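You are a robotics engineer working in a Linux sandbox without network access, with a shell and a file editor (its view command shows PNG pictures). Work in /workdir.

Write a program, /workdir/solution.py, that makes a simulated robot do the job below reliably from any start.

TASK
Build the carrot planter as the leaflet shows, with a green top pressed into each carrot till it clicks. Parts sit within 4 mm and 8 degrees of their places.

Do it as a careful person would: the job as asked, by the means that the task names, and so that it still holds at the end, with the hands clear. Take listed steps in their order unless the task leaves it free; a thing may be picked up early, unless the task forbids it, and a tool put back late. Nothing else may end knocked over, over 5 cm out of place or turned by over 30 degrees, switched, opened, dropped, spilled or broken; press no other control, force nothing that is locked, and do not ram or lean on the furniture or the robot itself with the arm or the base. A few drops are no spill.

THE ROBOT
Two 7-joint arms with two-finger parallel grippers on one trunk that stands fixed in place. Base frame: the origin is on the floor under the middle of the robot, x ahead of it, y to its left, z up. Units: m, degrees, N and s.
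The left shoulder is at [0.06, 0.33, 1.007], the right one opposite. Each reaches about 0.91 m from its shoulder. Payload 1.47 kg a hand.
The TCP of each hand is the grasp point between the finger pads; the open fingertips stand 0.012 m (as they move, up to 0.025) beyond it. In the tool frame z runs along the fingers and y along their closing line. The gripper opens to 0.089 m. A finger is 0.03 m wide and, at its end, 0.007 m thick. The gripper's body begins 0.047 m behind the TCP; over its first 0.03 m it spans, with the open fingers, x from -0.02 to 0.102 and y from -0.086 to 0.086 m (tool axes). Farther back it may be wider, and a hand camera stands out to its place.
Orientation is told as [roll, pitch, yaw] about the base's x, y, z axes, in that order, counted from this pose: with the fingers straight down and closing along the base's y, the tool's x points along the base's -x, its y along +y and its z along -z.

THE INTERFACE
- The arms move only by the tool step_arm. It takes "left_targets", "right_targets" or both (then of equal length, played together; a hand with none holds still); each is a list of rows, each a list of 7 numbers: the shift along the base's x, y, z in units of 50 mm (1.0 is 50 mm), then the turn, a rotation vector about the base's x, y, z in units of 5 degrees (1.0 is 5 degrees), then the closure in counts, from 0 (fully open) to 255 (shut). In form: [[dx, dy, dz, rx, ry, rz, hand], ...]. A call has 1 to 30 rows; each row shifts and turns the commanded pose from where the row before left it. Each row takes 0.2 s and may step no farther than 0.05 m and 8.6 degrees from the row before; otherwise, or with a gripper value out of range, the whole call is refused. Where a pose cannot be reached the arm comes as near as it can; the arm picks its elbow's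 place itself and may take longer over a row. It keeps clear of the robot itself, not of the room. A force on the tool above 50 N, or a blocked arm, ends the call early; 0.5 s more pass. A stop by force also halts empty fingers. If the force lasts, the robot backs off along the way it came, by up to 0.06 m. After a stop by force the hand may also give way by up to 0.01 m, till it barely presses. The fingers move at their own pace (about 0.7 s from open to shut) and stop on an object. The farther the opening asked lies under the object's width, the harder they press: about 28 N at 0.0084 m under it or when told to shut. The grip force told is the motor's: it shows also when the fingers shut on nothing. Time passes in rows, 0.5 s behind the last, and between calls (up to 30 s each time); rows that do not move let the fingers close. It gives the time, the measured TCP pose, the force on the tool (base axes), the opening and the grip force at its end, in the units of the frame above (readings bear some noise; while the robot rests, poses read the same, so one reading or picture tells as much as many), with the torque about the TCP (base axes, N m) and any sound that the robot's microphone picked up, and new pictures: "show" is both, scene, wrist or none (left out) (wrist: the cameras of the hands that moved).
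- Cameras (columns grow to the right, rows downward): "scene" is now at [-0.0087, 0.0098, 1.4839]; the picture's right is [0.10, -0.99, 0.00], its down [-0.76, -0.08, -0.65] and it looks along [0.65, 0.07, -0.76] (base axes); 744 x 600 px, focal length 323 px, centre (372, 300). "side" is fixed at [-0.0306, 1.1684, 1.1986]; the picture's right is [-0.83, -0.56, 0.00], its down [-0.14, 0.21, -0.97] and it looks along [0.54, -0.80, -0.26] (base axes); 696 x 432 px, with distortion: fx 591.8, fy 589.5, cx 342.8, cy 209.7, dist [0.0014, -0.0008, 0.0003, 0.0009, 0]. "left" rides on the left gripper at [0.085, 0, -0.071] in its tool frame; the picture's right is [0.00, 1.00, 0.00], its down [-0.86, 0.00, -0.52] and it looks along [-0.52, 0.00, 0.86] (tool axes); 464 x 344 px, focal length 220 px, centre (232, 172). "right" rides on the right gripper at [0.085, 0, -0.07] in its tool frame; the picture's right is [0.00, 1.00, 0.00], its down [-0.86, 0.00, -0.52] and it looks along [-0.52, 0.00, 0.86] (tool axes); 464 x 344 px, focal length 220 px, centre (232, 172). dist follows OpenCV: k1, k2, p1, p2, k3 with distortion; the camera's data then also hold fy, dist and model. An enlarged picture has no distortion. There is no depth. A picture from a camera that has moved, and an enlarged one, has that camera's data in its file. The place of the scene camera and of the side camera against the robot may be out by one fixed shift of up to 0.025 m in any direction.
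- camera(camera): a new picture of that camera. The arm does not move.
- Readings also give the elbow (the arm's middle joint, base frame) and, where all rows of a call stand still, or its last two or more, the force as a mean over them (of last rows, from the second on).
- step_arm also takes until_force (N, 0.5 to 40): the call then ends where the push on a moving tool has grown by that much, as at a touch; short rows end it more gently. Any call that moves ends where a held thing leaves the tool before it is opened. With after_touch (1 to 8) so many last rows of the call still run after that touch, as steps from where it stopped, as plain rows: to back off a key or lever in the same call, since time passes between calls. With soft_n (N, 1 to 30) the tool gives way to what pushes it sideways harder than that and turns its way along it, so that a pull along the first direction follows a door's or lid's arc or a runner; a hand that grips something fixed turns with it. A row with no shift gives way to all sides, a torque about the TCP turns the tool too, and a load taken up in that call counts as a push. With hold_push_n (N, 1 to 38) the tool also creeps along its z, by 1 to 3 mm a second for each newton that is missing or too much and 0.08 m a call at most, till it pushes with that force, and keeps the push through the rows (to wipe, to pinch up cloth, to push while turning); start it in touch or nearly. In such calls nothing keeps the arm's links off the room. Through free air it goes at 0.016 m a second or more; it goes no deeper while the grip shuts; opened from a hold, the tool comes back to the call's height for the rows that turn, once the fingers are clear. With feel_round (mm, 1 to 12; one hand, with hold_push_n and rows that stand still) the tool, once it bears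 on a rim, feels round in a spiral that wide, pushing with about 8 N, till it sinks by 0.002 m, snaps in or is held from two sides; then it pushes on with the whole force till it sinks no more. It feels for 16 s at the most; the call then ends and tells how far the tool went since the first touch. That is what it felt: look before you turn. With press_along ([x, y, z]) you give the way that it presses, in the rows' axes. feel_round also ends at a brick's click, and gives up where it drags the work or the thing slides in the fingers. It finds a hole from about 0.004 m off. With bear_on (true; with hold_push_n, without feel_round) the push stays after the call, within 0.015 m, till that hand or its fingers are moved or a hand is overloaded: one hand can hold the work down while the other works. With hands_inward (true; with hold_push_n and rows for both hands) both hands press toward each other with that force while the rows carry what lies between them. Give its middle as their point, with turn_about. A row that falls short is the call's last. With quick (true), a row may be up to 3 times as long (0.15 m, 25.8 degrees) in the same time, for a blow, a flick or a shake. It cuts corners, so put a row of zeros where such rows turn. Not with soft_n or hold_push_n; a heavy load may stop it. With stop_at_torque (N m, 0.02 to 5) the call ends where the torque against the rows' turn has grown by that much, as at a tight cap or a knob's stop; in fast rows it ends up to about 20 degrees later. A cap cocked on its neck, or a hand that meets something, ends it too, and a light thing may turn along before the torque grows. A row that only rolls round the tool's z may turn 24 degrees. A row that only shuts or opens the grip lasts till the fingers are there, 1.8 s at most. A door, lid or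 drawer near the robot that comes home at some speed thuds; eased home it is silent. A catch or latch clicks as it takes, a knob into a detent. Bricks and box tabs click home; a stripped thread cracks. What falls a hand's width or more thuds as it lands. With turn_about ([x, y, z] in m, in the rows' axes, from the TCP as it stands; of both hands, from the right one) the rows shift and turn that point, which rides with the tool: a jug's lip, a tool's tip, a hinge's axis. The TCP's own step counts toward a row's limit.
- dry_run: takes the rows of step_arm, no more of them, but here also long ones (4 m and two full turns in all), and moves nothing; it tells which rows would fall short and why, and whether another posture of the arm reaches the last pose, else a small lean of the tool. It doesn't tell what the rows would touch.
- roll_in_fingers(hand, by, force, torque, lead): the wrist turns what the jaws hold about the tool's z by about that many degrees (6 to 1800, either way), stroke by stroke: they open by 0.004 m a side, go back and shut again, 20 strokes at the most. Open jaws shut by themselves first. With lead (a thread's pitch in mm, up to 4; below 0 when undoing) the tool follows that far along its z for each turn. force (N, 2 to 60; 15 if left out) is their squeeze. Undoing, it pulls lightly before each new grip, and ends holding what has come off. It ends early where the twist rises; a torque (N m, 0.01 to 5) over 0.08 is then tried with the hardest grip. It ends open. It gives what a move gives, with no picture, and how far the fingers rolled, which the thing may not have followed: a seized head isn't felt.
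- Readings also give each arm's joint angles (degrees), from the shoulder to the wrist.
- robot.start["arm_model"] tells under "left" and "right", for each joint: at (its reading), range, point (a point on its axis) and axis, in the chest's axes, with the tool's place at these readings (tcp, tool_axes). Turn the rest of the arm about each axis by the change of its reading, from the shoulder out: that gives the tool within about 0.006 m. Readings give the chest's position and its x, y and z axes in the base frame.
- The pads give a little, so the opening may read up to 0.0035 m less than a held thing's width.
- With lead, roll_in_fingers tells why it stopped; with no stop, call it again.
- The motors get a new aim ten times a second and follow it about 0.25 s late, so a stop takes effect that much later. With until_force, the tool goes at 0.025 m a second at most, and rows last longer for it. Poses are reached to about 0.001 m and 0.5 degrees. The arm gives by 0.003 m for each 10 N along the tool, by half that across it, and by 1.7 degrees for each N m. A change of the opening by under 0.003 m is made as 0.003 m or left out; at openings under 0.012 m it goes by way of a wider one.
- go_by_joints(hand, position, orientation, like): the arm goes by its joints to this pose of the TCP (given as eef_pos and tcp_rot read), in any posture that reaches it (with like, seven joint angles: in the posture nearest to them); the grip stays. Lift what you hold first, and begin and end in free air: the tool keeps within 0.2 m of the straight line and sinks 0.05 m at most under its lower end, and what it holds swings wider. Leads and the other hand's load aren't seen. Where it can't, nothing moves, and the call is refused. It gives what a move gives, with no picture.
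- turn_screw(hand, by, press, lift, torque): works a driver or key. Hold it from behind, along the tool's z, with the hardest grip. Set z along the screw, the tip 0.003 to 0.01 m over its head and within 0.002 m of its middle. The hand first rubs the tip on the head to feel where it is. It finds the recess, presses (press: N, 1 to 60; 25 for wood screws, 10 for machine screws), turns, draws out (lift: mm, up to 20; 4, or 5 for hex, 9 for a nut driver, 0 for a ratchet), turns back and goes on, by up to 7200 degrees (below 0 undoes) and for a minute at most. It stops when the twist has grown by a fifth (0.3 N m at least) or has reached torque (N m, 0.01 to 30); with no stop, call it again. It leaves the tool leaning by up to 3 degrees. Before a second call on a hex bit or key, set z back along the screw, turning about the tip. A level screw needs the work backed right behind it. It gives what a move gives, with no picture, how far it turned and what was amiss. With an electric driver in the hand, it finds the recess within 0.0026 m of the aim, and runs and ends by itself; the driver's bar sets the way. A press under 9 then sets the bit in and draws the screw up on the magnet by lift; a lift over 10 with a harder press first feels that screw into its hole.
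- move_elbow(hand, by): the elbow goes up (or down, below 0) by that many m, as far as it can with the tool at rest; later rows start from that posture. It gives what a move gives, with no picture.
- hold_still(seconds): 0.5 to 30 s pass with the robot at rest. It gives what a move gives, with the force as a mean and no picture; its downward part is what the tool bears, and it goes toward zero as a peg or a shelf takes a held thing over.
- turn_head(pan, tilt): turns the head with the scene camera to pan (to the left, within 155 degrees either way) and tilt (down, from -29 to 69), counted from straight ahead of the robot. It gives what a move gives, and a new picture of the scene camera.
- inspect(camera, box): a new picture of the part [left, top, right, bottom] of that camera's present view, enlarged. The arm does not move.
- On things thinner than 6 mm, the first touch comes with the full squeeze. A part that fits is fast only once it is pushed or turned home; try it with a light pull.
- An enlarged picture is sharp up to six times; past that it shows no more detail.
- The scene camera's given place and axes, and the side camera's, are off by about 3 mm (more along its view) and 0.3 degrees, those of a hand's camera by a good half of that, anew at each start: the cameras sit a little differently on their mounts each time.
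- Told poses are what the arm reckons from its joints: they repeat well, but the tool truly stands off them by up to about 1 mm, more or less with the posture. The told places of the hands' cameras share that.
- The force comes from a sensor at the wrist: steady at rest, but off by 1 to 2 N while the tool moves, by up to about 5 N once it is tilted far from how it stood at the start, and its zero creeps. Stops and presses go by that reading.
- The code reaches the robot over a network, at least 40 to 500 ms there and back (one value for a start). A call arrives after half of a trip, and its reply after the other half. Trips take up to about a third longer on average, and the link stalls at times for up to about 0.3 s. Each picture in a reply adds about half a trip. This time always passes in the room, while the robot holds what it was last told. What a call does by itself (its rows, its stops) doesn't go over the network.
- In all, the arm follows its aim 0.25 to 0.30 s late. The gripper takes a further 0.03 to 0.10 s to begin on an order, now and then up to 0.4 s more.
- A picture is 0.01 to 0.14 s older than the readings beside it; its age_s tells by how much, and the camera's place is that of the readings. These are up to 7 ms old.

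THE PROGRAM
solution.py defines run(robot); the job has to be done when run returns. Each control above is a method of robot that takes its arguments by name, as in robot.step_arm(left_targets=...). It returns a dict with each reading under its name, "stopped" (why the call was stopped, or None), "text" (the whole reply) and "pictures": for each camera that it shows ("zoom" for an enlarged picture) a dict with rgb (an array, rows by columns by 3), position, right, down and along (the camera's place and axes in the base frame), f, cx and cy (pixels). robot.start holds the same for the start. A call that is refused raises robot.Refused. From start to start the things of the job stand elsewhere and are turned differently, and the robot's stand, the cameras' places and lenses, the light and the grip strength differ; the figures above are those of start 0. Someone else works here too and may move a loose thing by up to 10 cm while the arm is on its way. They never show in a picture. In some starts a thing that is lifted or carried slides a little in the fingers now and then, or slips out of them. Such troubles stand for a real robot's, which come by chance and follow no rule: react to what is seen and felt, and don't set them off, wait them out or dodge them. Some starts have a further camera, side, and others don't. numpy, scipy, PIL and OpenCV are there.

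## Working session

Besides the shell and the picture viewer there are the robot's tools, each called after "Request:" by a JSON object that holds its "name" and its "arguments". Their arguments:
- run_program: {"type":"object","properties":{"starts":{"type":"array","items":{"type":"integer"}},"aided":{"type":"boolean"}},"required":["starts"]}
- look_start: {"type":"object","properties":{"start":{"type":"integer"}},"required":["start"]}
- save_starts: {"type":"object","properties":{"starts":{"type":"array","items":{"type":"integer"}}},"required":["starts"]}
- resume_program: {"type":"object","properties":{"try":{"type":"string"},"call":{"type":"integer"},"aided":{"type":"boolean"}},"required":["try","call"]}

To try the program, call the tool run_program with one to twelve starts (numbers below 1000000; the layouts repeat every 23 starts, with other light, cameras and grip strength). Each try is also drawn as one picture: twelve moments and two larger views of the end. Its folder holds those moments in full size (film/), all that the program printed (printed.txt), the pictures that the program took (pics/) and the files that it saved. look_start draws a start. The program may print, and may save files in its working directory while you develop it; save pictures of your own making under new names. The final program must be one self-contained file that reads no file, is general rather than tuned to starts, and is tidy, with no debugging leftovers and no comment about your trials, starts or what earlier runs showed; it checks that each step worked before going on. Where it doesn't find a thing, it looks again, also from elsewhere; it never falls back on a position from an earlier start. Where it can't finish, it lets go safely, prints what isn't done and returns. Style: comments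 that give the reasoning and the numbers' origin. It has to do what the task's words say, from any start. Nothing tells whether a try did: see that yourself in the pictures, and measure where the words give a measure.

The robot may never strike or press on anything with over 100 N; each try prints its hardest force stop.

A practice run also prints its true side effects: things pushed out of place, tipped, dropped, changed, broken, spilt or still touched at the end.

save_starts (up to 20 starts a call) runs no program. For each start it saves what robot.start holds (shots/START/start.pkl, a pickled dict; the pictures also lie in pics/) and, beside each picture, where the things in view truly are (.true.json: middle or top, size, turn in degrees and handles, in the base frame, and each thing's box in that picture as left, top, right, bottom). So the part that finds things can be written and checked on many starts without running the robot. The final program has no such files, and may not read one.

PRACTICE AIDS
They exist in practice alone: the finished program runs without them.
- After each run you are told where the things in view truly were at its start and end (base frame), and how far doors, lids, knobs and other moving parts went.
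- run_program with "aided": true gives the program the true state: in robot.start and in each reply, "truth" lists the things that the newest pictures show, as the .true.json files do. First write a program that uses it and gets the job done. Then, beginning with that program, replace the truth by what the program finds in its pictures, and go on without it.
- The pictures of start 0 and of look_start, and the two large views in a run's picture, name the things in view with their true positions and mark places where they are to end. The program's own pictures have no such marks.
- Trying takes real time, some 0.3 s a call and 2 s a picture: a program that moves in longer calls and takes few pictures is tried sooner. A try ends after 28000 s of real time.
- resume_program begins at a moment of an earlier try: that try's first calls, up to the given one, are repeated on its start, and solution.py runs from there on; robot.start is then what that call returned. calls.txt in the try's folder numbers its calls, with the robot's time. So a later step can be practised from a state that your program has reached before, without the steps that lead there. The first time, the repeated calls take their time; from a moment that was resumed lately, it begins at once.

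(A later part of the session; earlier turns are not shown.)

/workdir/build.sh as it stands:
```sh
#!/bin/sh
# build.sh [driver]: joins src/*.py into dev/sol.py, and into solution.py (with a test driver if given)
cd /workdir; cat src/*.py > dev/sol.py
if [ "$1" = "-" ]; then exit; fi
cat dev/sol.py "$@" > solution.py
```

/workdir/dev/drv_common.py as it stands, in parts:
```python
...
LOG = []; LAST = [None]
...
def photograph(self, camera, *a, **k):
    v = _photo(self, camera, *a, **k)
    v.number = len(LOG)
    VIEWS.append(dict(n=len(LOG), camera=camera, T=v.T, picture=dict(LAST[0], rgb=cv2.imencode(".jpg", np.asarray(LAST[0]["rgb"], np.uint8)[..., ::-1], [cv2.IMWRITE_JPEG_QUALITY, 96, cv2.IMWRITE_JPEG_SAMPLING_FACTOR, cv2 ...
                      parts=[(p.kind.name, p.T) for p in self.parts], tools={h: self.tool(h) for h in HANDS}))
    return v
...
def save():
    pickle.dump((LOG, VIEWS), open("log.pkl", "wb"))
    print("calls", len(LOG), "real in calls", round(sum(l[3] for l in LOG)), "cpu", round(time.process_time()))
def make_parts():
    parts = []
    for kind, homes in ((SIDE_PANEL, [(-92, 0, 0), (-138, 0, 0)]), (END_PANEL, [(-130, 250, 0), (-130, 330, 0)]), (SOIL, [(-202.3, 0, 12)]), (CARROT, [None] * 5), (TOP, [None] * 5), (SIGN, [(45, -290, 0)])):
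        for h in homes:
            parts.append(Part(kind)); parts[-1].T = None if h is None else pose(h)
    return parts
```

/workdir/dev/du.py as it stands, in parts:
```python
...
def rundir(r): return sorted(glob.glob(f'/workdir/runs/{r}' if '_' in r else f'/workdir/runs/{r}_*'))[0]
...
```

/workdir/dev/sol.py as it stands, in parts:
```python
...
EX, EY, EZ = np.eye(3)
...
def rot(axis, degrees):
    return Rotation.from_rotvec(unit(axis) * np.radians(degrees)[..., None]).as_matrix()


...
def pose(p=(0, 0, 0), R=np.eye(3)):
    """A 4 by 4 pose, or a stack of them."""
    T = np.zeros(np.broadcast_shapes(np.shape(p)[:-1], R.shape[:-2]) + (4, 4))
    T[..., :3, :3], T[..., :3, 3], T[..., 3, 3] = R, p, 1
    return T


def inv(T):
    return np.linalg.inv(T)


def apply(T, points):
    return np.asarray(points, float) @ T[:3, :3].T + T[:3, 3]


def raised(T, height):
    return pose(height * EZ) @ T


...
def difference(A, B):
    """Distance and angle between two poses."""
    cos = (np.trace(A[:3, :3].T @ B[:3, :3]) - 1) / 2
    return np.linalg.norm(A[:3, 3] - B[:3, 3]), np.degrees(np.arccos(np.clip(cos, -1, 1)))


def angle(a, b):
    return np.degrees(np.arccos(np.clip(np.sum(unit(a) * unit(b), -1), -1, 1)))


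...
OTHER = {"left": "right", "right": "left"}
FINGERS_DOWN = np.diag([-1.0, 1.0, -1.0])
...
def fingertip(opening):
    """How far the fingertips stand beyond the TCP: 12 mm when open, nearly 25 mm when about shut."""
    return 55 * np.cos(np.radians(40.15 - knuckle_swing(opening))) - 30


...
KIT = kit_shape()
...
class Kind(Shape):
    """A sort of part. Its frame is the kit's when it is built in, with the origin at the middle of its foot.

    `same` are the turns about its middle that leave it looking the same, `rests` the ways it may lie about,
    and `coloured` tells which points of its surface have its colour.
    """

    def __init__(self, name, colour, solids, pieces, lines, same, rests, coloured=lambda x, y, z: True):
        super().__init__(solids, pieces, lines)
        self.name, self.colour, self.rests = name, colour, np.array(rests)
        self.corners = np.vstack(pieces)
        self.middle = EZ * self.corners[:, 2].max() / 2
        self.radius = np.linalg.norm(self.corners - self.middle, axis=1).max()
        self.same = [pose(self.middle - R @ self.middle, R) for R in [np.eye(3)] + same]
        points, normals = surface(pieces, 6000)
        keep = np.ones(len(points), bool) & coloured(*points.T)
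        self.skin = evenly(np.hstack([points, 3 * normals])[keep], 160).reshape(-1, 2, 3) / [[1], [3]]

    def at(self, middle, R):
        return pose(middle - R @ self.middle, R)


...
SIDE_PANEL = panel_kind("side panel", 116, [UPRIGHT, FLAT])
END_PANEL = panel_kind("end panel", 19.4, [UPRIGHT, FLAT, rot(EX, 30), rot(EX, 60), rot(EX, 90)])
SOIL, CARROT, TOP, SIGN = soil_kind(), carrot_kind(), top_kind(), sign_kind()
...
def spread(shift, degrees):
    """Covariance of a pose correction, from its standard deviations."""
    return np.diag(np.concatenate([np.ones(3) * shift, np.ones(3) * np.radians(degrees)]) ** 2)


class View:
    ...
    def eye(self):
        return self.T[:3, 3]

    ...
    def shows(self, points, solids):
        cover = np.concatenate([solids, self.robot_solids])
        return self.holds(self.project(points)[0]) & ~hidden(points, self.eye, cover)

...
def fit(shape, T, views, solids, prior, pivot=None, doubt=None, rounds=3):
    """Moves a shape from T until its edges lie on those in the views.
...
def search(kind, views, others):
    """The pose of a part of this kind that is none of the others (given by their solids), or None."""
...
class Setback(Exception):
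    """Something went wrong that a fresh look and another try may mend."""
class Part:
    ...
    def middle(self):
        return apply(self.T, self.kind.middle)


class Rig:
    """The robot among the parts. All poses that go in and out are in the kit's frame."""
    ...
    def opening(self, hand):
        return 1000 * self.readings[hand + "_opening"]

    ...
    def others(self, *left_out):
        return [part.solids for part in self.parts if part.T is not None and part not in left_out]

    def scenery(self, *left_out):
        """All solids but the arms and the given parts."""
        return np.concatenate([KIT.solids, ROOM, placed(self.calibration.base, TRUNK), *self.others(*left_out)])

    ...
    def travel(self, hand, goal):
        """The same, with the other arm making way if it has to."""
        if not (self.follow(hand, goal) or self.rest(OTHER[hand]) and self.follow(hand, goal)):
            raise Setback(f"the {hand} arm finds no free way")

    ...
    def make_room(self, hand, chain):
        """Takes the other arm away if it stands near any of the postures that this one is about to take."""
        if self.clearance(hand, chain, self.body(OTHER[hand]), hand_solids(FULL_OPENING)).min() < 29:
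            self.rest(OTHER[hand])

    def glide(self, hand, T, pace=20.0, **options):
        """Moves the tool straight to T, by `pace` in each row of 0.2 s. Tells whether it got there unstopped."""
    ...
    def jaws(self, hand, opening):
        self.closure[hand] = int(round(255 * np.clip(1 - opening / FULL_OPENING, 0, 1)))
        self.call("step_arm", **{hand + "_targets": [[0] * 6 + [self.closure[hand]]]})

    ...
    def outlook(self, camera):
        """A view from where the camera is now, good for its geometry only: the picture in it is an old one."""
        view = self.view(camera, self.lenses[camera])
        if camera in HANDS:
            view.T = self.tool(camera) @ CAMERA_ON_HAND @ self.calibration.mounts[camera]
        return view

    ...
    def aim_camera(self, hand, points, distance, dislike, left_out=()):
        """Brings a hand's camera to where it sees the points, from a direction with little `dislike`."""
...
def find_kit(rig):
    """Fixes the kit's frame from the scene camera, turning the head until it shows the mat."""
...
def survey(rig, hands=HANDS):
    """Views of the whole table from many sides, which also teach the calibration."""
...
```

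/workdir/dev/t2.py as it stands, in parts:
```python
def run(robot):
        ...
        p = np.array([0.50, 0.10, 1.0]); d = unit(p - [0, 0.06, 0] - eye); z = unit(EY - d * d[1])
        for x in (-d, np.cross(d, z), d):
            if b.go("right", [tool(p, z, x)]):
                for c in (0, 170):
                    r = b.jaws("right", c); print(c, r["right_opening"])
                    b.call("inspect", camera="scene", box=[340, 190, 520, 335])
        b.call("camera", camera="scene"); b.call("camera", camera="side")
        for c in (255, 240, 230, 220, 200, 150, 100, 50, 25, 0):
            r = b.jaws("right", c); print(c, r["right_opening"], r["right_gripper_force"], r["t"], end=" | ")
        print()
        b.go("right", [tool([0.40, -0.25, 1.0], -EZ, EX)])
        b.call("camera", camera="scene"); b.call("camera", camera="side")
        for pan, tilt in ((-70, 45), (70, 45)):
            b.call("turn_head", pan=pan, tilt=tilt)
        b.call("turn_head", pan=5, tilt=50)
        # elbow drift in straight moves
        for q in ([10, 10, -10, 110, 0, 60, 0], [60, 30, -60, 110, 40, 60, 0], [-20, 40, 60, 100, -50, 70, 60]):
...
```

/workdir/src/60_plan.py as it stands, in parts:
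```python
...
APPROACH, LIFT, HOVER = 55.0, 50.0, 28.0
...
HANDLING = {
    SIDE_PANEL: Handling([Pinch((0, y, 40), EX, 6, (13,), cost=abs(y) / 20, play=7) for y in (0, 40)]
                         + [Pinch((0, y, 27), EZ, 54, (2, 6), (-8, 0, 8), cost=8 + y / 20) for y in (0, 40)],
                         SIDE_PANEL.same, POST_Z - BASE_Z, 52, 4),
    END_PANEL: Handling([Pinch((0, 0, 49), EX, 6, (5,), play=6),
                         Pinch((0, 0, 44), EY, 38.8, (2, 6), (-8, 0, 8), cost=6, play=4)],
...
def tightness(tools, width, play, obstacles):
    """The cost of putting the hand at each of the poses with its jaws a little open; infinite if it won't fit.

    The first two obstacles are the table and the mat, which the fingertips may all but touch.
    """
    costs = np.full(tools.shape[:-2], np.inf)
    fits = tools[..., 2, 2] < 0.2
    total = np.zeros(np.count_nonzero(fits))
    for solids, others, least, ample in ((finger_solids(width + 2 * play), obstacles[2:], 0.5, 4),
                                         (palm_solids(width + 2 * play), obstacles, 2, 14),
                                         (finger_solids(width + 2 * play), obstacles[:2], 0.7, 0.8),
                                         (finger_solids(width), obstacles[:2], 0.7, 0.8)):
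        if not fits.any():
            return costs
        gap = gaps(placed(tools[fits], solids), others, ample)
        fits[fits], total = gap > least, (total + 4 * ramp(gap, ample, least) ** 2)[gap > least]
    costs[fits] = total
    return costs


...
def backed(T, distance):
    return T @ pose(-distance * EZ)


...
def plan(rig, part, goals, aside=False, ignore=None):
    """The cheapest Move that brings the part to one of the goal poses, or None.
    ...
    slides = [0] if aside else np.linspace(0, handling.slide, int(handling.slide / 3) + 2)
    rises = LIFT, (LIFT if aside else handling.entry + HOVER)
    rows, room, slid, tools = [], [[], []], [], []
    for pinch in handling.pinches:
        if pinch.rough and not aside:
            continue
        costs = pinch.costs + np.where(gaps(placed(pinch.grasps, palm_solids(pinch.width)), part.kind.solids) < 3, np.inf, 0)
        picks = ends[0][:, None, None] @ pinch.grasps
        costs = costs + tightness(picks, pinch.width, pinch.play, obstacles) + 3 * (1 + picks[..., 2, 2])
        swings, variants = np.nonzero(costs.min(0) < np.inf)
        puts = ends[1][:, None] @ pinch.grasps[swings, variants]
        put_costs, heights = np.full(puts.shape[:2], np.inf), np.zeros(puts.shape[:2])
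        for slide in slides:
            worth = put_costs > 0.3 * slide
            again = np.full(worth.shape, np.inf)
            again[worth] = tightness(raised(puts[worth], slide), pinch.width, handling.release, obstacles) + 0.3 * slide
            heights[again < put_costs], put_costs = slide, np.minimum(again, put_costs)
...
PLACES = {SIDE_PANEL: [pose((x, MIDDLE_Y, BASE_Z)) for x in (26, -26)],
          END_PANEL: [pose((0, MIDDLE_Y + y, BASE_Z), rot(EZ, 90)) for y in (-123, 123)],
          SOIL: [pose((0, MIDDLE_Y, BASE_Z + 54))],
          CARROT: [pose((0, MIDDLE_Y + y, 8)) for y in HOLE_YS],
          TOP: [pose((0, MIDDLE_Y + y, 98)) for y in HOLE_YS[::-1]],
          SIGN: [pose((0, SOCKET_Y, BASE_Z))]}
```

View /workdir/runs/003_start0/pics/002_zoom.png

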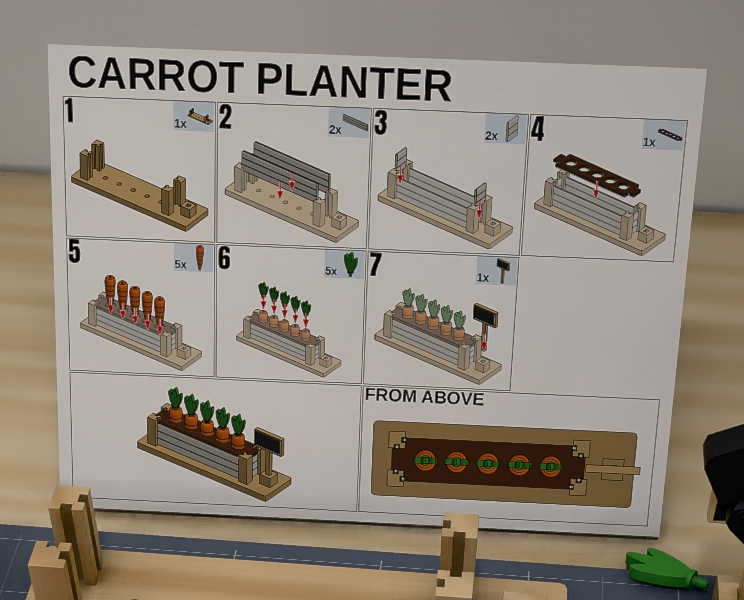

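View /workdir/pics/m1.png

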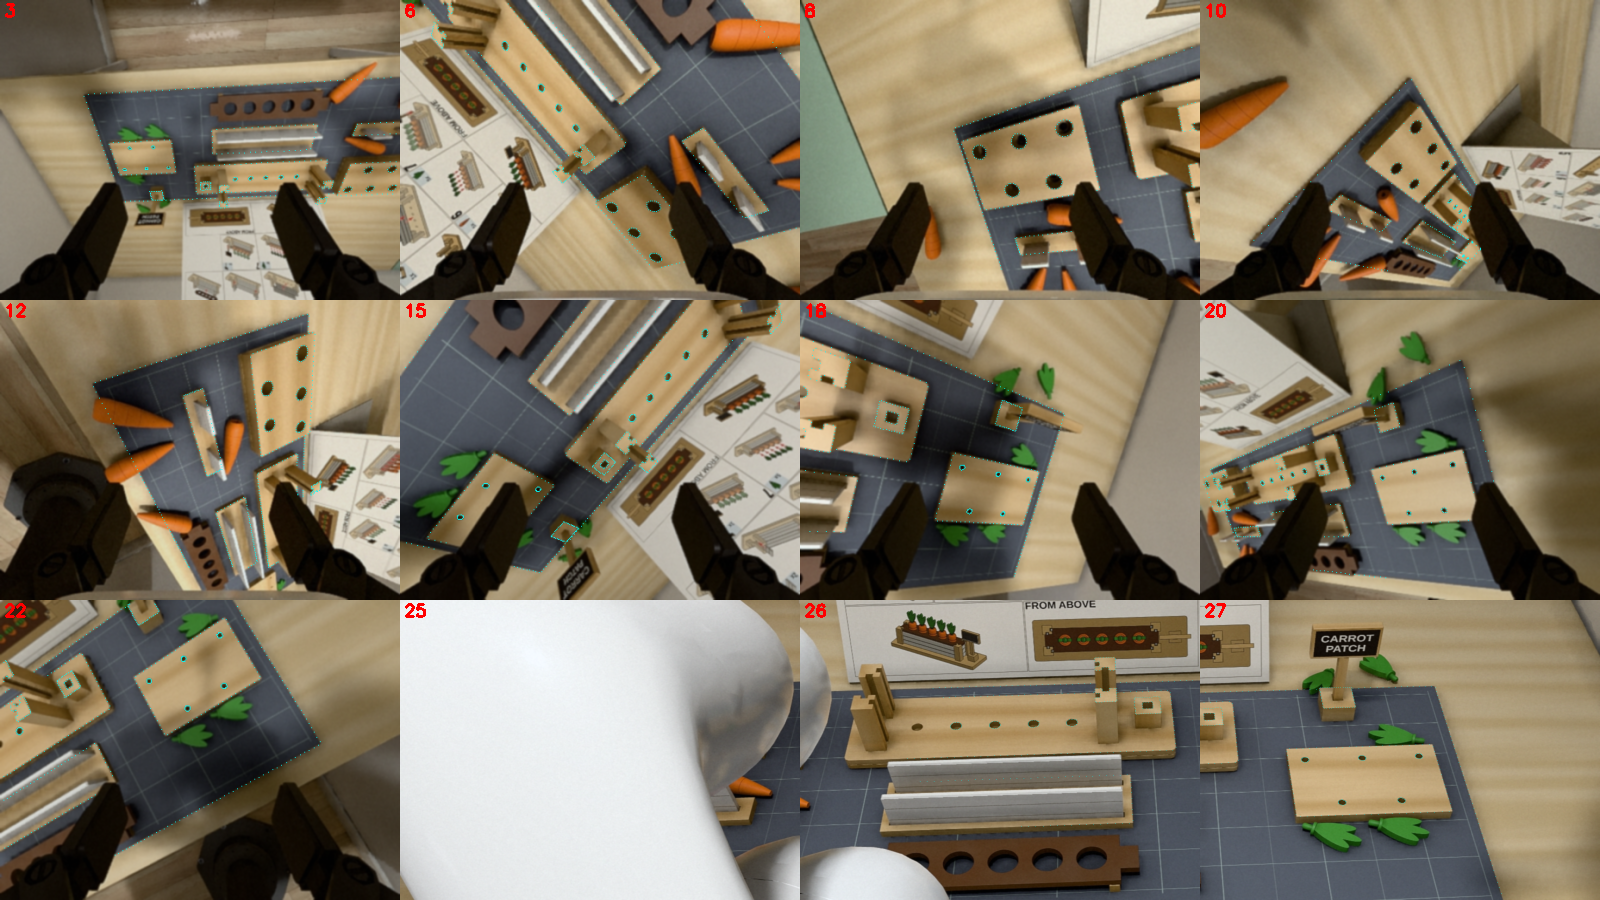

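```bash
cd /workdir && python - <<'E'
import re
p='src/60_plan.py'; s=open(p).read()
s=s.replace("    total = np.zeros(np.count_nonzero(fits))\n","    total = angle(tools[fits][:, :3, 2], -EZ) / 20\n")
s=s.replace(" + 3 * (1 + picks[..., 2, 2])","")
open(p,'w').write(s)
E
cat > src/70_job.py <<'E'
# ----------------------------------------------------------------------------------------------------------
# Taking a part and putting it in
# ----------------------------------------------------------------------------------------------------------

def look_at(rig, cameras, points):
    """Enlarged views of the points from those of the cameras that have some of them in sight."""
    return [rig.photograph(camera, points) for camera in cameras
            if rig.outlook(camera).shows(points, KIT.solids).mean() > 0.15]


def settle(rig, hand, T):
    """Glides to T and takes out what the arm falls short by."""
    for _ in range(4):
        distance, turn = difference(rig.tool(hand), T)
        if distance < 0.2 and turn < 0.2:
            return
        if not rig.glide(hand, T, 6, until_force=8):
            raise Setback(f"the {hand} hand met something")


def take(rig, move):
    part, hand, pinch = move.part, move.hand, move.pinch
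    rig.make_room(hand, np.vstack(move.chains))
    rig.jaws(hand, pinch.width + 2 * pinch.play)
    rig.travel(hand, move.chains[0][0])
    views = look_at(rig, (hand, "scene"), apply(part.T, part.kind.skin[:, 0]))
    T, _, share = fit(part.kind, part.T, views, rig.scenery(part), spread((2, 2, 0.5), (1, 1, 4)))
    note("before grasp", part, T, share)
    if share < 0.5:
        raise Setback(f"the {part.kind.name} is not where it was")
    part.T = T
    tool = part.T @ move.turn @ move.grasp
    settle(rig, hand, backed(tool, 30))
    if not rig.glide(hand, tool, 3, until_force=5):
        raise Setback(f"the fingers met something")
    settle(rig, hand, tool)
    rig.jaws(hand, 0)
    say("gripped", rig.opening(hand), pinch.width, rig.force(hand), rig.readings[hand + "_gripper_force"])
    part.T = part.T @ move.turn
    rig.held[hand] = part, inv(move.grasp)
    rig.glide(hand, raised(tool, LIFT), 5, until_force=15)
    say("lifted", rig.opening(hand), rig.force(hand))


def measure(rig, move, prior, target=None):
    part, hand = move.part, move.hand
    views = look_at(rig, (hand, OTHER[hand], "scene"), apply(part.T, part.kind.corners))
    R = np.kron(np.eye(2), rig.tool(hand)[:3, :3])
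    T, covariance, share = fit(part.kind, part.T, views, rig.scenery(part), R @ prior @ R.T, apply(part.T, move.pinch.spot))
    note("in hand", part, T, share)
    part.T = T
    rig.held[hand] = part, inv(rig.tool(hand)) @ T
    if target:
        T, _, share = fit(CARROT, target.T, views, rig.scenery(target), spread(1.5, 1))
        note("carrot", target, T, share)
        target.T = T
        move.goal[:3, 3] = apply(T, 100 * EZ) - 10 * EZ


def put(rig, move, target=None):
    part, hand, handling = move.part, move.hand, HANDLING[move.part.kind]
    rig.travel(hand, move.chains[1][2])
    closing = rig.tool(hand)[:3, 1]
    foot = apply(part.T, np.array([[0, 0, 0.0]]))
    say("observer", rig.aim_camera(OTHER[hand], np.vstack([foot, foot - (HOVER - 3) * EZ]), 260,
                   lambda outward: 6 * (1 - np.abs(outward @ closing)), (part,)))
    measure(rig, move, spread((3, 0.7, 3), (2, 8, 2)), target)
    for height in (8, 3):
        settle(rig, hand, raised(move.goal, handling.entry + height) @ inv(rig.held[hand][1]))
        measure(rig, move, spread(0.7, 1), target)
    settle(rig, hand, raised(move.goal, handling.entry + 2) @ inv(rig.held[hand][1]))
    for height, pace in ((handling.entry - 6, 0.8), (move.slide + 4, 3), (move.slide - (0 if move.slide else 6), 0.8)):
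        free = rig.glide(hand, raised(move.goal, height) @ inv(rig.held[hand][1]), pace, until_force=4)
        say("down", free, part.T[:3, 3] - move.goal[:3, 3], rig.force(hand))
        if not free:
            break
    if part.kind is TOP:
        for force in (5, 5, 5, 5, 5):
            free = rig.glide(hand, raised(rig.tool(hand), -4), 0.5, until_force=force)
            say("press", free, part.T[:3, 3] - move.goal[:3, 3], rig.force(hand))
            measure(rig, move, spread(1, 3), target)
            if "click" in rig.readings["text"]:
                break
    rig.jaws(hand, move.pinch.width + 2 * handling.release)
    del rig.held[hand]
    rig.glide(hand, backed(rig.tool(hand), APPROACH), 5, until_force=8)
    part.T = part.place = move.goal
    views = look_at(rig, (hand, OTHER[hand], "scene"), apply(part.T, part.kind.corners))
    T, _, share = fit(part.kind, part.T, views, rig.scenery(part), spread(2, 2))
    note("built in", part, T, share)
    part.T = T


E
cat >> dev/drv_common.py <<'E'
RIG = [None]
NAMES = {'carrot top': TOP, 'long side panel': SIDE_PANEL, 'short end panel': END_PANEL, 'soil board': SOIL, 'garden sign': SIGN, 'wooden carrot': CARROT}
def say(*a): print(f"  [{len(LOG)}]", *[round(float(x), 2) if isinstance(x, float) else x for x in a])
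def true_of(kind, T):
    best = None
    for l in LOG[::-1][:3]:
        th = l[2].get("truth") or []
        for t in (th["things"] if isinstance(th, dict) else th):
            if NAMES.get(t["name"]) is kind:
                d = apply(T, kind.middle) - apply(RIG[0].calibration.base, 1000 * np.array(t["centre"]))
                if best is None or np.linalg.norm(d) < np.linalg.norm(best[0]): best = d, t.get("tilt")
    return best if best and np.linalg.norm(best[0]) < 40 else ""
def note(what, part, T, share):
    say(what, part.kind.name, T[:3, 3].round(1), f"tilt {angle(T[:3, 2], EZ):.1f} share {share:.2f} moved", (T[:3, 3] - part.T[:3, 3]).round(1), Rotation.from_matrix(T[:3, :3] @ part.T[:3, :3].T).as_rotvec(degrees=True).round(1), "err", *true_of(part.kind, T))
def desc(m):
    pk = m.part.T @ m.turn @ m.grasp; pt = m.goal @ m.grasp; pad = apply(inv(m.grasp), m.pinch.spot)
    return f"{m.part.kind.name} {m.part.middle.round()} {m.hand[0]} w{m.pinch.width:.0f} d{fingertip(m.pinch.width)-pad[2]:.1f} o{pad[0]:.0f} tilt {angle(pk[:3,2],-EZ):.0f}>{angle(pt[:3,2],-EZ):.0f} az{np.degrees(np.arctan2(pt[1,2],pt[0,2])):.0f} slide {m.slide:.0f} cost {m.cost:.1f}"
E
cat > dev/d2.py <<'E'
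def run(robot):
    rig = RIG[0] = Rig(robot, make_parts())
    try:
        find_kit(rig)
        views = survey(rig)
        for part in rig.parts:
            if part.T is not None: part.T = fit(part.kind, part.T, views, rig.scenery(part), spread(3, 3), doubt=spread(1, 1))[0]
        for part in rig.parts:
            if part.T is None: part.T = search(part.kind, views, rig.others())
        for kind, places in PLACES.items():
            for place in places:
                goals = [place @ pose(R=rot(EZ, a)) for a in range(0, 180, 15)] if kind is TOP else [place]
                ms = [m for m in (plan(rig, p, goals) for p in rig.parts if p.kind is kind and p.place is None) if m]
                if not ms: print("NO PLAN", kind.name); continue
                m = min(ms, key=lambda m: m.cost)
                print(desc(m), rig.readings["t"])
                take(rig, m)
                put(rig, m, min((p for p in rig.parts if p.kind is CARROT), key=lambda p: np.linalg.norm(p.middle - place[:3, 3])) if kind is TOP else None)
    finally:
        save()
E
./build.sh dev/drv_common.py dev/d2.py; cat dev/c8.log
```

```text
007_start2 L2  0.5/0.93 0.7/0.88 0.5/0.84 1.1/0.88 0.8/0.92 1.6/0.82 | 0.7 0.2 1.2 1.0 1.5 | 1.0 0.8 1.2 1.1 0.5
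007_start9 L9  0.6/0.90 0.6/0.93 0.4/0.80 0.4/0.84 0.5/0.92 0.9/0.84 | 0.5 1.3 0.7 1.2 1.2 | 0.6 0.8 0.4 0.6 0.4
008_start12 L12  0.4/0.93 0.4/0.93 0.6/0.85 0.8/0.85 0.7/0.93 0.5/0.79 | 0.6 0.7 0.5 0.4 0.7 | 0.7 0.7 0.8 0.7 1.5
008_start31 L8  0.9/0.93 0.4/0.91 0.9/0.84 0.8/0.84 0.8/0.95 2.0/0.75 | 0.6 0.1 0.7 0.6 0.7 | 1.2 0.5 0.6 0.4 0.9
008_start33 L10  0.8/0.91 0.9/0.93 0.4/0.85 0.2/0.85 0.7/0.95 1.9/0.77 | 0.8 0.3 0.3 0.4 0.3 | 0.5 0.8 1.1 0.9 0.6
008_start47 L1  0.5/0.92 0.8/0.93 0.4/0.87 0.6/0.95 0.8/0.94 1.2/0.82 | 0.7 0.6 1.0 0.6 0.3 | 0.7 1.1 1.0 0.5 1.7
```

Request:
{"name": "run_program", "arguments": {"starts": [2], "aided": true}}

```text
start 2: the program crashed; ended at 209 s after 135 calls; force stops 0; side effects: cp end0 is still touched; picture: runs/009_start2/film.png
truly, at the start (base frame, m): long side panel middle [0.624, 0.126, 0.775], turned -87.0 degrees; short end panel middle [0.572, 0.374, 0.775], turned -87.0 degrees; long side panel middle [0.578, 0.124, 0.775], turned -87.0 degrees; short end panel middle [0.568, 0.454, 0.775], turned -87.0 degrees; soil board middle [0.514, 0.12, 0.764], turned -87.0 degrees; wooden carrot middle [0.464, 0.29, 0.76], turned 48.0 degrees; wooden carrot middle [0.469, 0.416, 0.76], turned -85.0 degrees; wooden carrot middle [0.483, 0.476, 0.76], turned -122.0 degrees; wooden carrot middle [0.61, 0.376, 0.76], turned 165.0 degrees; wooden carrot middle [0.603, 0.65, 0.752], turned 80.0 degrees; garden sign middle [0.776, -0.156, 0.811], turned -87.0 degrees; carrot top middle [0.828, -0.144, 0.75], turned -119.0 degrees; carrot top middle [0.589, -0.203, 0.754], turned -14.0 degrees; carrot top middle [0.857, -0.215, 0.746], turned 123.0 degrees; carrot top middle [0.725, -0.217, 0.754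], turned 166.0 degrees; carrot top middle [0.581, -0.136, 0.754], turned -20.0 degrees
truly, at the end (base frame, m): long side panel middle [0.741, 0.149, 0.823], turned -87.0 degrees; short end panel middle [0.598, 0.346, 0.865], turned -82.0 degrees; long side panel middle [0.688, 0.149, 0.791], turned -87.0 degrees; short end panel middle [0.568, 0.454, 0.775], turned -87.0 degrees; soil board middle [0.514, 0.12, 0.764], turned -87.0 degrees; wooden carrot middle [0.464, 0.29, 0.76], turned 48.0 degrees; wooden carrot middle [0.469, 0.416, 0.76], turned -85.0 degrees; wooden carrot middle [0.483, 0.476, 0.76], turned -122.0 degrees; wooden carrot middle [0.61, 0.376, 0.76], turned 165.0 degrees; wooden carrot middle [0.603, 0.65, 0.752], turned 80.0 degrees; garden sign middle [0.776, -0.156, 0.811], turned -87.0 degrees; carrot top middle [0.828, -0.144, 0.75], turned -119.0 degrees; carrot top middle [0.589, -0.203, 0.754], turned -14.0 degrees; carrot top middle [0.857, -0.215, 0.746], turned 123.0 degrees; carrot top middle [0.725, -0.217, 0.754], turned 166.0 degrees; carrot top middle [0.581, -0.136, 0.754], turned -20.0 degrees
8 -0.2] err [ 0.47  0.77 -0.44] 0
  [101] in hand side panel [-26.1  20.   89.5] tilt 0.3 share 0.87 moved [-0.3  0.1  0.2] [-0.   0.1 -0.1] err [-0.   -0.15 -0.09] 1
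  [108] in hand side panel [-25.9  19.2  84.9] tilt 0.2 share 0.86 moved [ 0.4 -0.1 -0. ] [-0.  -0.   0.1] err [ 0.2   0.01 -0.71] 1
  [113] down True [ 0.25  0.16 59.72] [ 3.   -0.06  1.2 ]
  [114] down True [ 0.14 -0.    5.03] [ 2.69 -0.24  1.  ]
  [115] down False [ 0.22 -0.65  1.72] [ 1.3  -0.07  1.3 ]
  [117] built in side panel [-26.  20.  16.] tilt 0.0 share 0.00 moved [0. 0. 0.] [0. 0. 0.] err [ 0.03  0.77 -0.63] 0
end panel [-130.  250.   28.] l w6 d5.0 o-0 tilt 20>20 az-0 slide 29 cost 16.6 184.4
  [122] before grasp end panel [-129.6  250.3    0.3] tilt 0.5 share 0.98 moved [ 0.1  0.3 -0.6] [-0.1  0.4 -0.2] err [ 0.31  0.18 -0.26] 0
  [132] gripped 6.1 6 [-0.02 -0.3   0.5 ] 23.4
  [133] lifted 6.1 [-0.02 -0.4   0.3 ]
calls 134 real in calls 138 cpu 30
Traceback (most recent call last):
  File "solution.py", line 1488, in run
    put(rig, m, min((p for p in rig.parts if p.kind is CARROT), key=lambda p: np.linalg.norm(p.middle - place[:3, 3])) if kind is TOP else None)
    ~~~^^^^^^^^^^^^^^^^^^^^^^^^^^^^^^^^^^^^^^^^^^^^^^^^^^^^^^^^^^^^^^^^^^^^^^^^^^^^^^^^^^^^^^^^^^^^^^^^^^^^^^^^^^^^^^^^^^^^^^^^^^^^^^^^^^^^^^^^^
  File "solution.py", line 1386, in put
    rig.travel(hand, move.chains[1][2])
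    ~~~~~~~~~~^^^^^^^^^^^^^^^^^^^^^^^^^
  File "solution.py", line 1006, in travel
    if not (self.follow(hand, goal) or self.rest(OTHER[hand]) and self.follow(hand, goal)):
            ~~~~~~~~~~~^^^^^^^^^^^^
  File "solution.py", line 1001, in follow
    self.swing(hand, joints)
    ~~~~~~~~~~^^^^^^^^^^^^^^
  File "solution.py", line 989, in swing
    self.swing(hand, (start + goal) / 2)
    ~~~~~~~~~~^^^^^^^^^^^^^^^^^^^^^^^^^^
  File "solution.py", line 992, in swing
    reply = self.call("go_by_joints", hand=hand, position=(points[-1] / 1000).tolist(),
  File "solution.py", line 1427, in call
    r = _call(self, control, **kw)
  File "solution.py", line 861, in call
    raise Setback(f"{control} was refused: {refusal}") from None
<run_path>.Setback: go_by_joints was refused: it found no way there; nothing moved
```

```bash
cd /workdir && cat runs/009_start2/printed.txt | head -40; cat > dev/calls.py <<'E'
from du import *
L,D=pickle.load(open(rundir(sys.argv[1])+'/log.pkl','rb'))[:2]
B=D[-1]['base']
a,b=int(sys.argv[2]),int(sys.argv[3])
prev=None
for i,(c,kw,r,dt) in enumerate(L,1):
    if 'left_eef_pos' not in r:
        if a<=i<=b and len(sys.argv)>4: print(i,c,kw,f'{dt:.1f}')
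        continue
    if a<=i<=b:
        h=kw.get('hand') or ('left' if 'left_targets' in kw else 'right')
        def tool(r): return B@pose(1000*np.array(r[h+'_eef_pos']),Rotation.from_euler('xyz',r[h+'_tcp_rot'],degrees=True).as_matrix()@FINGERS_DOWN)
        T=tool(r);P=tool(prev or r)
        o=f"{i} {c[:4]} {h[0]} t{r['t']:.1f} at {T[:3,3].round(1)}"
        if c=='step_arm':
            rows=np.array(kw[h+'_targets']);s=rows.sum(0)
            o+=f" n{len(rows)} ask {(B[:3,:3]@s[:3]*50).round(1)} {(B[:3,:3]@s[3:6]*5).round(1)} got {(T[:3,3]-P[:3,3]).round(1)} {Rotation.from_matrix(T[:3,:3]@P[:3,:3].T).as_rotvec(degrees=True).round(1)} "+' '.join(f'{k[:5]}={v}' for k,v in kw.items() if 'targets' not in k and k!='press_along')
        elif c=='go_by_joints': o+=f" q {np.array(r[h+'_joint angles']).round()} dq {np.abs(np.array(r[h+'_joint angles'])-kw['like']).max():.1f}"
        o+=f" F{(B[:3,:3]@r[h+'_ft_force']).round(1)} o{1000*r[h+'_opening']:.1f}"+(' STOP' if r['stopped'] else '')
        print(' '.join(o.split()))
    prev=r
E
cd dev; python calls.py 009 26 82
```

```text
side panel [-92.  -0.  28.] l w6 d13.0 o0 tilt 1>0 az-90 slide 0 cost 4.0 40.3
  [31] before grasp side panel [-91.6  -0.1   0.6] tilt 0.7 share 0.91 moved [-0.2 -0.   0.1] [-0.1 -0.  -0.1] err [-0.79  0.33 -0.02] 0
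  [41] gripped 6.1 6 [ 0.29 -0.12  0.4 ] 23.6
  [42] lifted 6.1 [ 0.11  0.19 -0.  ]
  [46] observer True
  [49] in hand side panel [ 27.1  20.  109.3] tilt 1.4 share 0.85 moved [ 0.9 -0.5 -0.7] [ 0.  -1.2 -0.2] err [ 0.41  0.55 -0.39] 0
  [56] in hand side panel [26.1 20.2 89.8] tilt 0.5 share 0.91 moved [-0.2  0.3 -0.1] [-0.1 -0.2 -0.1] err [ 0.82 -0.21 -0.81] 1
  [63] in hand side panel [26.3 19.9 84.9] tilt 0.4 share 0.88 moved [0.3 0.4 0.3] [0.1 0.  0.1] err [ 0.15  0.22 -0.74] 1
  [68] down False [-0.03 -0.67 64.41] [0.3  0.08 0.4 ]
  [70] built in side panel [26. 20. 16.] tilt 0.0 share 0.00 moved [0. 0. 0.] [0. 0. 0.] err
side panel [-138.   -0.   28.] l w6 d13.0 o0 tilt 1>0 az-90 slide 0 cost 2.5 118.0
  [76] before grasp side panel [-136.9    0.     0.7] tilt 1.5 share 0.85 moved [ 0.1  0.1 -0.2] [-0.2  0.  -0.1] err [-0.4   0.06  0.04] 0
  [86] gripped 6.1 6 [-0.22 -0.39  0.4 ] 23.1
  [87] lifted 6.1 [ 0.3  -0.02 -0.4 ]
  [91] observer True
  [94] in hand side panel [-25.2  19.9 109.2] tilt 0.9 share 0.85 moved [ 0.6 -0.1 -0.7] [-0.2 -0.8 -0.2] err [ 0.47  0.77 -0.44] 0
  [101] in hand side panel [-26.1  20.   89.5] tilt 0.3 share 0.87 moved [-0.3  0.1  0.2] [-0.   0.1 -0.1] err [-0.   -0.15 -0.09] 1
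  [108] in hand side panel [-25.9  19.2  84.9] tilt 0.2 share 0.86 moved [ 0.4 -0.1 -0. ] [-0.  -0.   0.1] err [ 0.2   0.01 -0.71] 1
  [113] down True [ 0.25  0.16 59.72] [ 3.   -0.06  1.2 ]
  [114] down True [ 0.14 -0.    5.03] [ 2.69 -0.24  1.  ]
  [115] down False [ 0.22 -0.65  1.72] [ 1.3  -0.07  1.3 ]
  [117] built in side panel [-26.  20.  16.] tilt 0.0 share 0.00 moved [0. 0. 0.] [0. 0. 0.] err [ 0.03  0.77 -0.63] 0
end panel [-130.  250.   28.] l w6 d5.0 o-0 tilt 20>20 az-0 slide 29 cost 16.6 184.4
  [122] before grasp end panel [-129.6  250.3    0.3] tilt 0.5 share 0.98 moved [ 0.1  0.3 -0.6] [-0.1  0.4 -0.2] err [ 0.31  0.18 -0.26] 0
  [132] gripped 6.1 6 [-0.02 -0.3   0.5 ] 23.4
  [133] lifted 6.1 [-0.02 -0.4   0.3 ]
calls 134 real in calls 138 cpu 30
Traceback (most recent call last):
  File "solution.py", line 1488, in run
    put(rig, m, min((p for p in rig.parts if p.kind is CARROT), key=lambda p: np.linalg.norm(p.middle - place[:3, 3])) if kind is TOP else None)
    ~~~^^^^^^^^^^^^^^^^^^^^^^^^^^^^^^^^^^^^^^^^^^^^^^^^^^^^^^^^^^^^^^^^^^^^^^^^^^^^^^^^^^^^^^^^^^^^^^^^^^^^^^^^^^^^^^^^^^^^^^^^^^^^^^^^^^^^^^^^^
  File "solution.py", line 1386, in put
    rig.travel(hand, move.chains[1][2])
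    ~~~~~~~~~~^^^^^^^^^^^^^^^^^^^^^^^^^
  File "solution.py", line 1006, in travel
    if not (self.follow(hand, goal) or self.rest(OTHER[hand]) and self.follow(hand, goal)):
28 step l t66.6 at [-382.8 219.4 586. ] n1 ask [0. 0. 0.] [0. 0. 0.] got [0. 0. 0.] [0. 0. 0.] F[ 0.4 -0.5 0.2] o19.8
29 go_b l t69.9 at [-92.6 -0.5 106.2] q [ 13. 31. 8. 94. -6. 55. 116.] dq 1.3 F[ 0.1 -0.2 0.4] o19.8
32 step l t72.5 at [-92.3 0.4 83.1] n4 ask [ -0. 0.5 -23.9] [-0. -0.1 0.2] got [ 0.3 0.9 -23.1] [-0. 0. 0.5] until=8 F[ 0.1 -0.1 0.3] o19.8
33 step l t73.5 at [-92.3 -0.9 82.3] n1 ask [-0.3 -0.4 -0.8] [-0. -0.1 -0.3] got [ 0. -1.3 -0.8] [ 0. -0. -0.5] until=8 F[ 0.2 -0. 0.2] o19.8
34 step l t74.5 at [-93.3 0.3 82.5] n1 ask [-0.3 0.9 -0. ] [-0. -0.1 0.2] got [-1. 1.3 0.2] [0. 0. 0.] until=8 F[0. 0.2 0.4] o19.8
35 step l t75.4 at [-92.4 0.4 82.3] n1 ask [ 0.7 -0.4 -0.2] [-0. -0.1 0.2] got [ 0.9 0.1 -0.2] [ 0. -0.5 0.5] until=8 F[ 0.3 -0.1 0.2] o19.8
36 step l t78.4 at [-93. 0.3 52.5] n11 ask [ 0.2 -0.4 -30. ] [-0. 0.4 -0.3] got [ -0.6 -0.1 -29.8] [ 0.1 0.6 -0.5] until=5 F[ 0.1 -0.1 0.2] o19.8
37 step l t79.4 at [-92. 0.2 52.7] n1 ask [ 0.8 -0.4 -0.2] [-0.1 -0.2 0.2] got [ 1. -0.2 0.2] [-0.1 -0.1 -0. ] until=8 F[-0.1 0.1 0.3] o19.8
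38 step l t80.4 at [-92. 0.1 51.6] n1 ask [-0.2 -0.2 -0.4] [-0. -0.1 0.2] got [-0. -0.1 -1.1] [-0.5 0.1 0.5] until=8 F[-0. -0.1 0.4] o19.8
39 step l t81.3 at [-92. -0. 52.8] n1 ask [-0.2 -0.1 0.7] [ 0.5 -0.2 -0.3] got [-0. -0.1 1.2] [ 0.5 -0.6 -0.5] until=8 F[0.3 0.1 0.4] o19.8
40 step l t82.3 at [-91.7 -0.1 52.6] n1 ask [-0.2 -0. -0.5] [-0. 0.4 0.2] got [ 0.3 -0.1 -0.2] [ 0. 0.6 -0. ] until=8 F[ 0.3 -0. 0.5] o19.8
41 step l t83.5 at [-91.8 -0. 52.6] n1 ask [0. 0. 0.] [0. 0. 0.] got [-0.1 0.1 -0. ] [-0. 0. 0.1] F[ 0.3 -0.1 0.4] o6.1
42 step l t86.3 at [-92.6 -0.1 102.3] n10 ask [-0.4 0. 49.7] [-0. -0.2 0.1] got [-0.8 -0. 49.7] [ 0. -0.1 0.4] until=15 F[ 0.1 0.2 -0. ] o6.1
43 go_b l t88.0 at [-34.8 3.1 189. ] q [ 10. 45. 16. 57. -15. 84. 114.] dq 1.9 F[0.3 0.1 0. ] o6.1
44 go_b l t89.4 at [ 26.8 20.2 161.4] q [ 10. 60. 15. 37. -13. 85. 112.] dq 2.2 F[-0. -0.3 -0.4] o6.1
45 go_b r t92.8 at [-117.7 -419.4 442.2] q [ 0. -1. 24. 104. -67. 72. 48.] dq 4.3 F[-0.2 0.1 0.3] o88.9
46 go_b r t95.1 at [-126.4 -29.6 167.3] q [ -5. 37. 53. 112. -135. 43. 9.] dq 2.0 F[-0.1 0.5 -0.2] o88.9
50 step l t97.9 at [ 26. 19.5 143.3] n4 ask [ 0.1 -0.2 -19.3] [0.2 1.3 0.1] got [ -0.1 -1.1 -18.3] [0.5 1.5 0. ] until=8 F[ 0.1 0.3 -0.2] o6.1
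51 step l t98.9 at [ 26.2 20.4 141.8] n1 ask [ 0.2 0.9 -1. ] [-0.3 -0.2 0.1] got [ 0.1 0.9 -1.5] [-0.5 -0.4 -0. ] until=8 F[-0. -0.2 0.2] o6.1
52 step l t99.9 at [ 26.3 20.9 142.3] n1 ask [0.1 0. 0.5] [0.2 0.2 0.1] got [0.1 0.5 0.5] [0.5 0.5 0. ] until=8 F[ 0.1 0.4 -0.1] o6.1
53 step l t101.1 at [ 26.3 20.6 142.3] n1 ask [-0.1 -0.4 0. ] [-0.3 -0.3 0.1] got [-0. -0.3 0. ] [-0.5 -0.5 -0. ] until=8 F[0.1 0.6 0.1] o6.1
57 step l t103.6 at [ 26.7 19.7 137. ] n1 ask [ 0.3 -0.5 -4.8] [0.3 0.4 0.1] got [ 0.5 -0.9 -5.3] [0.6 0.6 0.2] until=8 F[ 0.1 0.3 -0.1] o6.1
58 step l t104.6 at [ 26.5 19.7 137.8] n1 ask [-0.2 0.4 0.5] [-0.3 -0.2 -0.1] got [-0.2 0. 0.8] [-0.6 0.1 0. ] until=8 F[ 0.3 -0. 0. ] o6.1
59 step l t105.5 at [ 26.9 21. 137.5] n1 ask [ 0. 0.4 -0.3] [ 0.3 -0.3 -0.1] got [ 0.4 1.3 -0.3] [ 0.3 -0.6 0.1] until=8 F[0.5 0.3 0. ] o6.1
60 step l t106.5 at [ 26.3 19.4 137.1] n1 ask [-0.4 -0.9 -0. ] [-0. 0.3 -0.2] got [-0.6 -1.6 -0.4] [ 0.2 0. -0.1] until=8 F[-0. -0.2 0.1] o6.1
64 step l t108.8 at [ 25.8 20.6 136.1] n1 ask [-0.1 0.4 -0.9] [-0.3 0.3 -0.1] got [-0.5 1.2 -1. ] [-0.4 0.6 -0.4] until=8 F[ 0.2 0.2 -0.2] o6.1
65 step l t109.7 at [ 26.9 19.3 136.6] n1 ask [ 0.5 -0.8 0.1] [ 0.1 -0.3 0.3] got [ 1.1 -1.4 0.5] [ 0. -0.1 0.4] until=8 F[ 0.7 -0.2 -0.1] o6.1
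66 step l t110.9 at [ 26. 20.4 136.5] n1 ask [-0.6 0.5 -0.4] [ 0.1 -0.2 -0.1] got [-0.9 1.2 -0.1] [-0.1 -0.5 0.1] until=8 F[ 0.1 -0.1 0.2] o6.1
67 step l t112.0 at [ 26.2 19.5 135.9] n1 ask [ 0.3 -0.6 -0.3] [ 0.2 0.3 -0.2] got [ 0.3 -0.9 -0.6] [ 0.6 0.5 -0.6] until=8 F[ 0. -0. -0.3] o6.1
68 step l t114.5 at [ 26.3 19.5 132.6] n10 ask [ 0. 0.3 -7.7] [-0.4 -0.2 0.4] got [ 0.1 -0. -3.3] [-0.8 -0.1 -0. ] until=4 F[0.3 0.1 0.4] o6.1 STOP
69 step l t115.6 at [ 26.3 19.4 132.6] n1 ask [0. 0. 0.] [0. 0. 0.] got [-0. -0.1 0. ] [0.6 0. 0.5] F[-0.1 -0.2 0.3] o14.1
70 step l t118.0 at [ 24.3 19.8 164. ] n12 ask [ 1.4 -0.2 55. ] [0. 0. 0.] got [-2. 0.4 31.4] [-0.2 -0.3 -0.1] until=8 F[-0.3 -0.2 0.4] o14.1
71 go_b r t121.2 at [-118.5 -415.5 451.1] q [ -6. -2. 30. 104. -68. 72. 5.] dq 4.0 F[-0.3 0.4 0.2] o88.9
72 go_b r t124.3 at [-416.8 -439.3 586. ] q [ 0. -40. 0. 95. -0. 100. 0.] dq 0.2 F[-0.1 0.1 0.4] o88.9
73 step l t125.4 at [ 24.5 19.9 164.4] n1 ask [0. 0. 0.] [0. 0. 0.] got [ 0. -0. -0.1] [0. 0. 0.] F[-0. 0. 0.2] o20.1
74 go_b l t128.1 at [-139.9 0.2 107.8] q [ 9. 23. 15. 107. -8. 50. 121.] dq 3.1 F[ 0.5 -0.1 0.4] o20.1
77 step l t130.8 at [-139. 0.2 81.5] n5 ask [ 0.9 0.1 -25.5] [-0.1 -0. -0.2] got [ 0.9 0. -26.3] [ 0.1 0.1 -0. ] until=8 F[-0.1 -0.2 0.2] o20.1
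78 step l t131.8 at [-139. -0.2 82.8] n1 ask [0. 0. 0.8] [-0.2 -0.1 -0.2] got [-0. -0.4 1.3] [-0.1 -0.5 -0.5] until=8 F[-0. -0.2 0. ] o20.1
79 step l t132.8 at [-138.8 -0.3 82.8] n1 ask [ 0. 0.4 -0.5] [-0.1 0.4 0.3] got [ 0.2 -0.1 0. ] [0. 0.5 0.5] until=8 F[-0. 0. 0.2] o20.1
80 step l t133.7 at [-138.6 1.2 81.8] n1 ask [-0.1 0.5 -0.5] [-0.1 -0.1 -0.2] got [ 0.2 1.5 -1. ] [0. 0. 0.] until=8 F[0. 0.2 0.3] o20.1
81 step l t136.5 at [-139.2 -0.5 52.3] n10 ask [ 0.4 -1.1 -29.5] [-0.1 -0.1 -0.2] got [ -0.6 -1.7 -29.5] [ 0. -0. -0.5] until=5 F[ 0.1 -0.3 0.2] o20.1
82 step l t137.5 at [-137.6 0.7 53.1] n1 ask [1. 0.6 0. ] [-0.1 -0.1 0.3] got [1.7 1.1 0.8] [-0.3 -0.4 0.2] until=8 F[ 0.7 -0.3 0. ] o20.1
```

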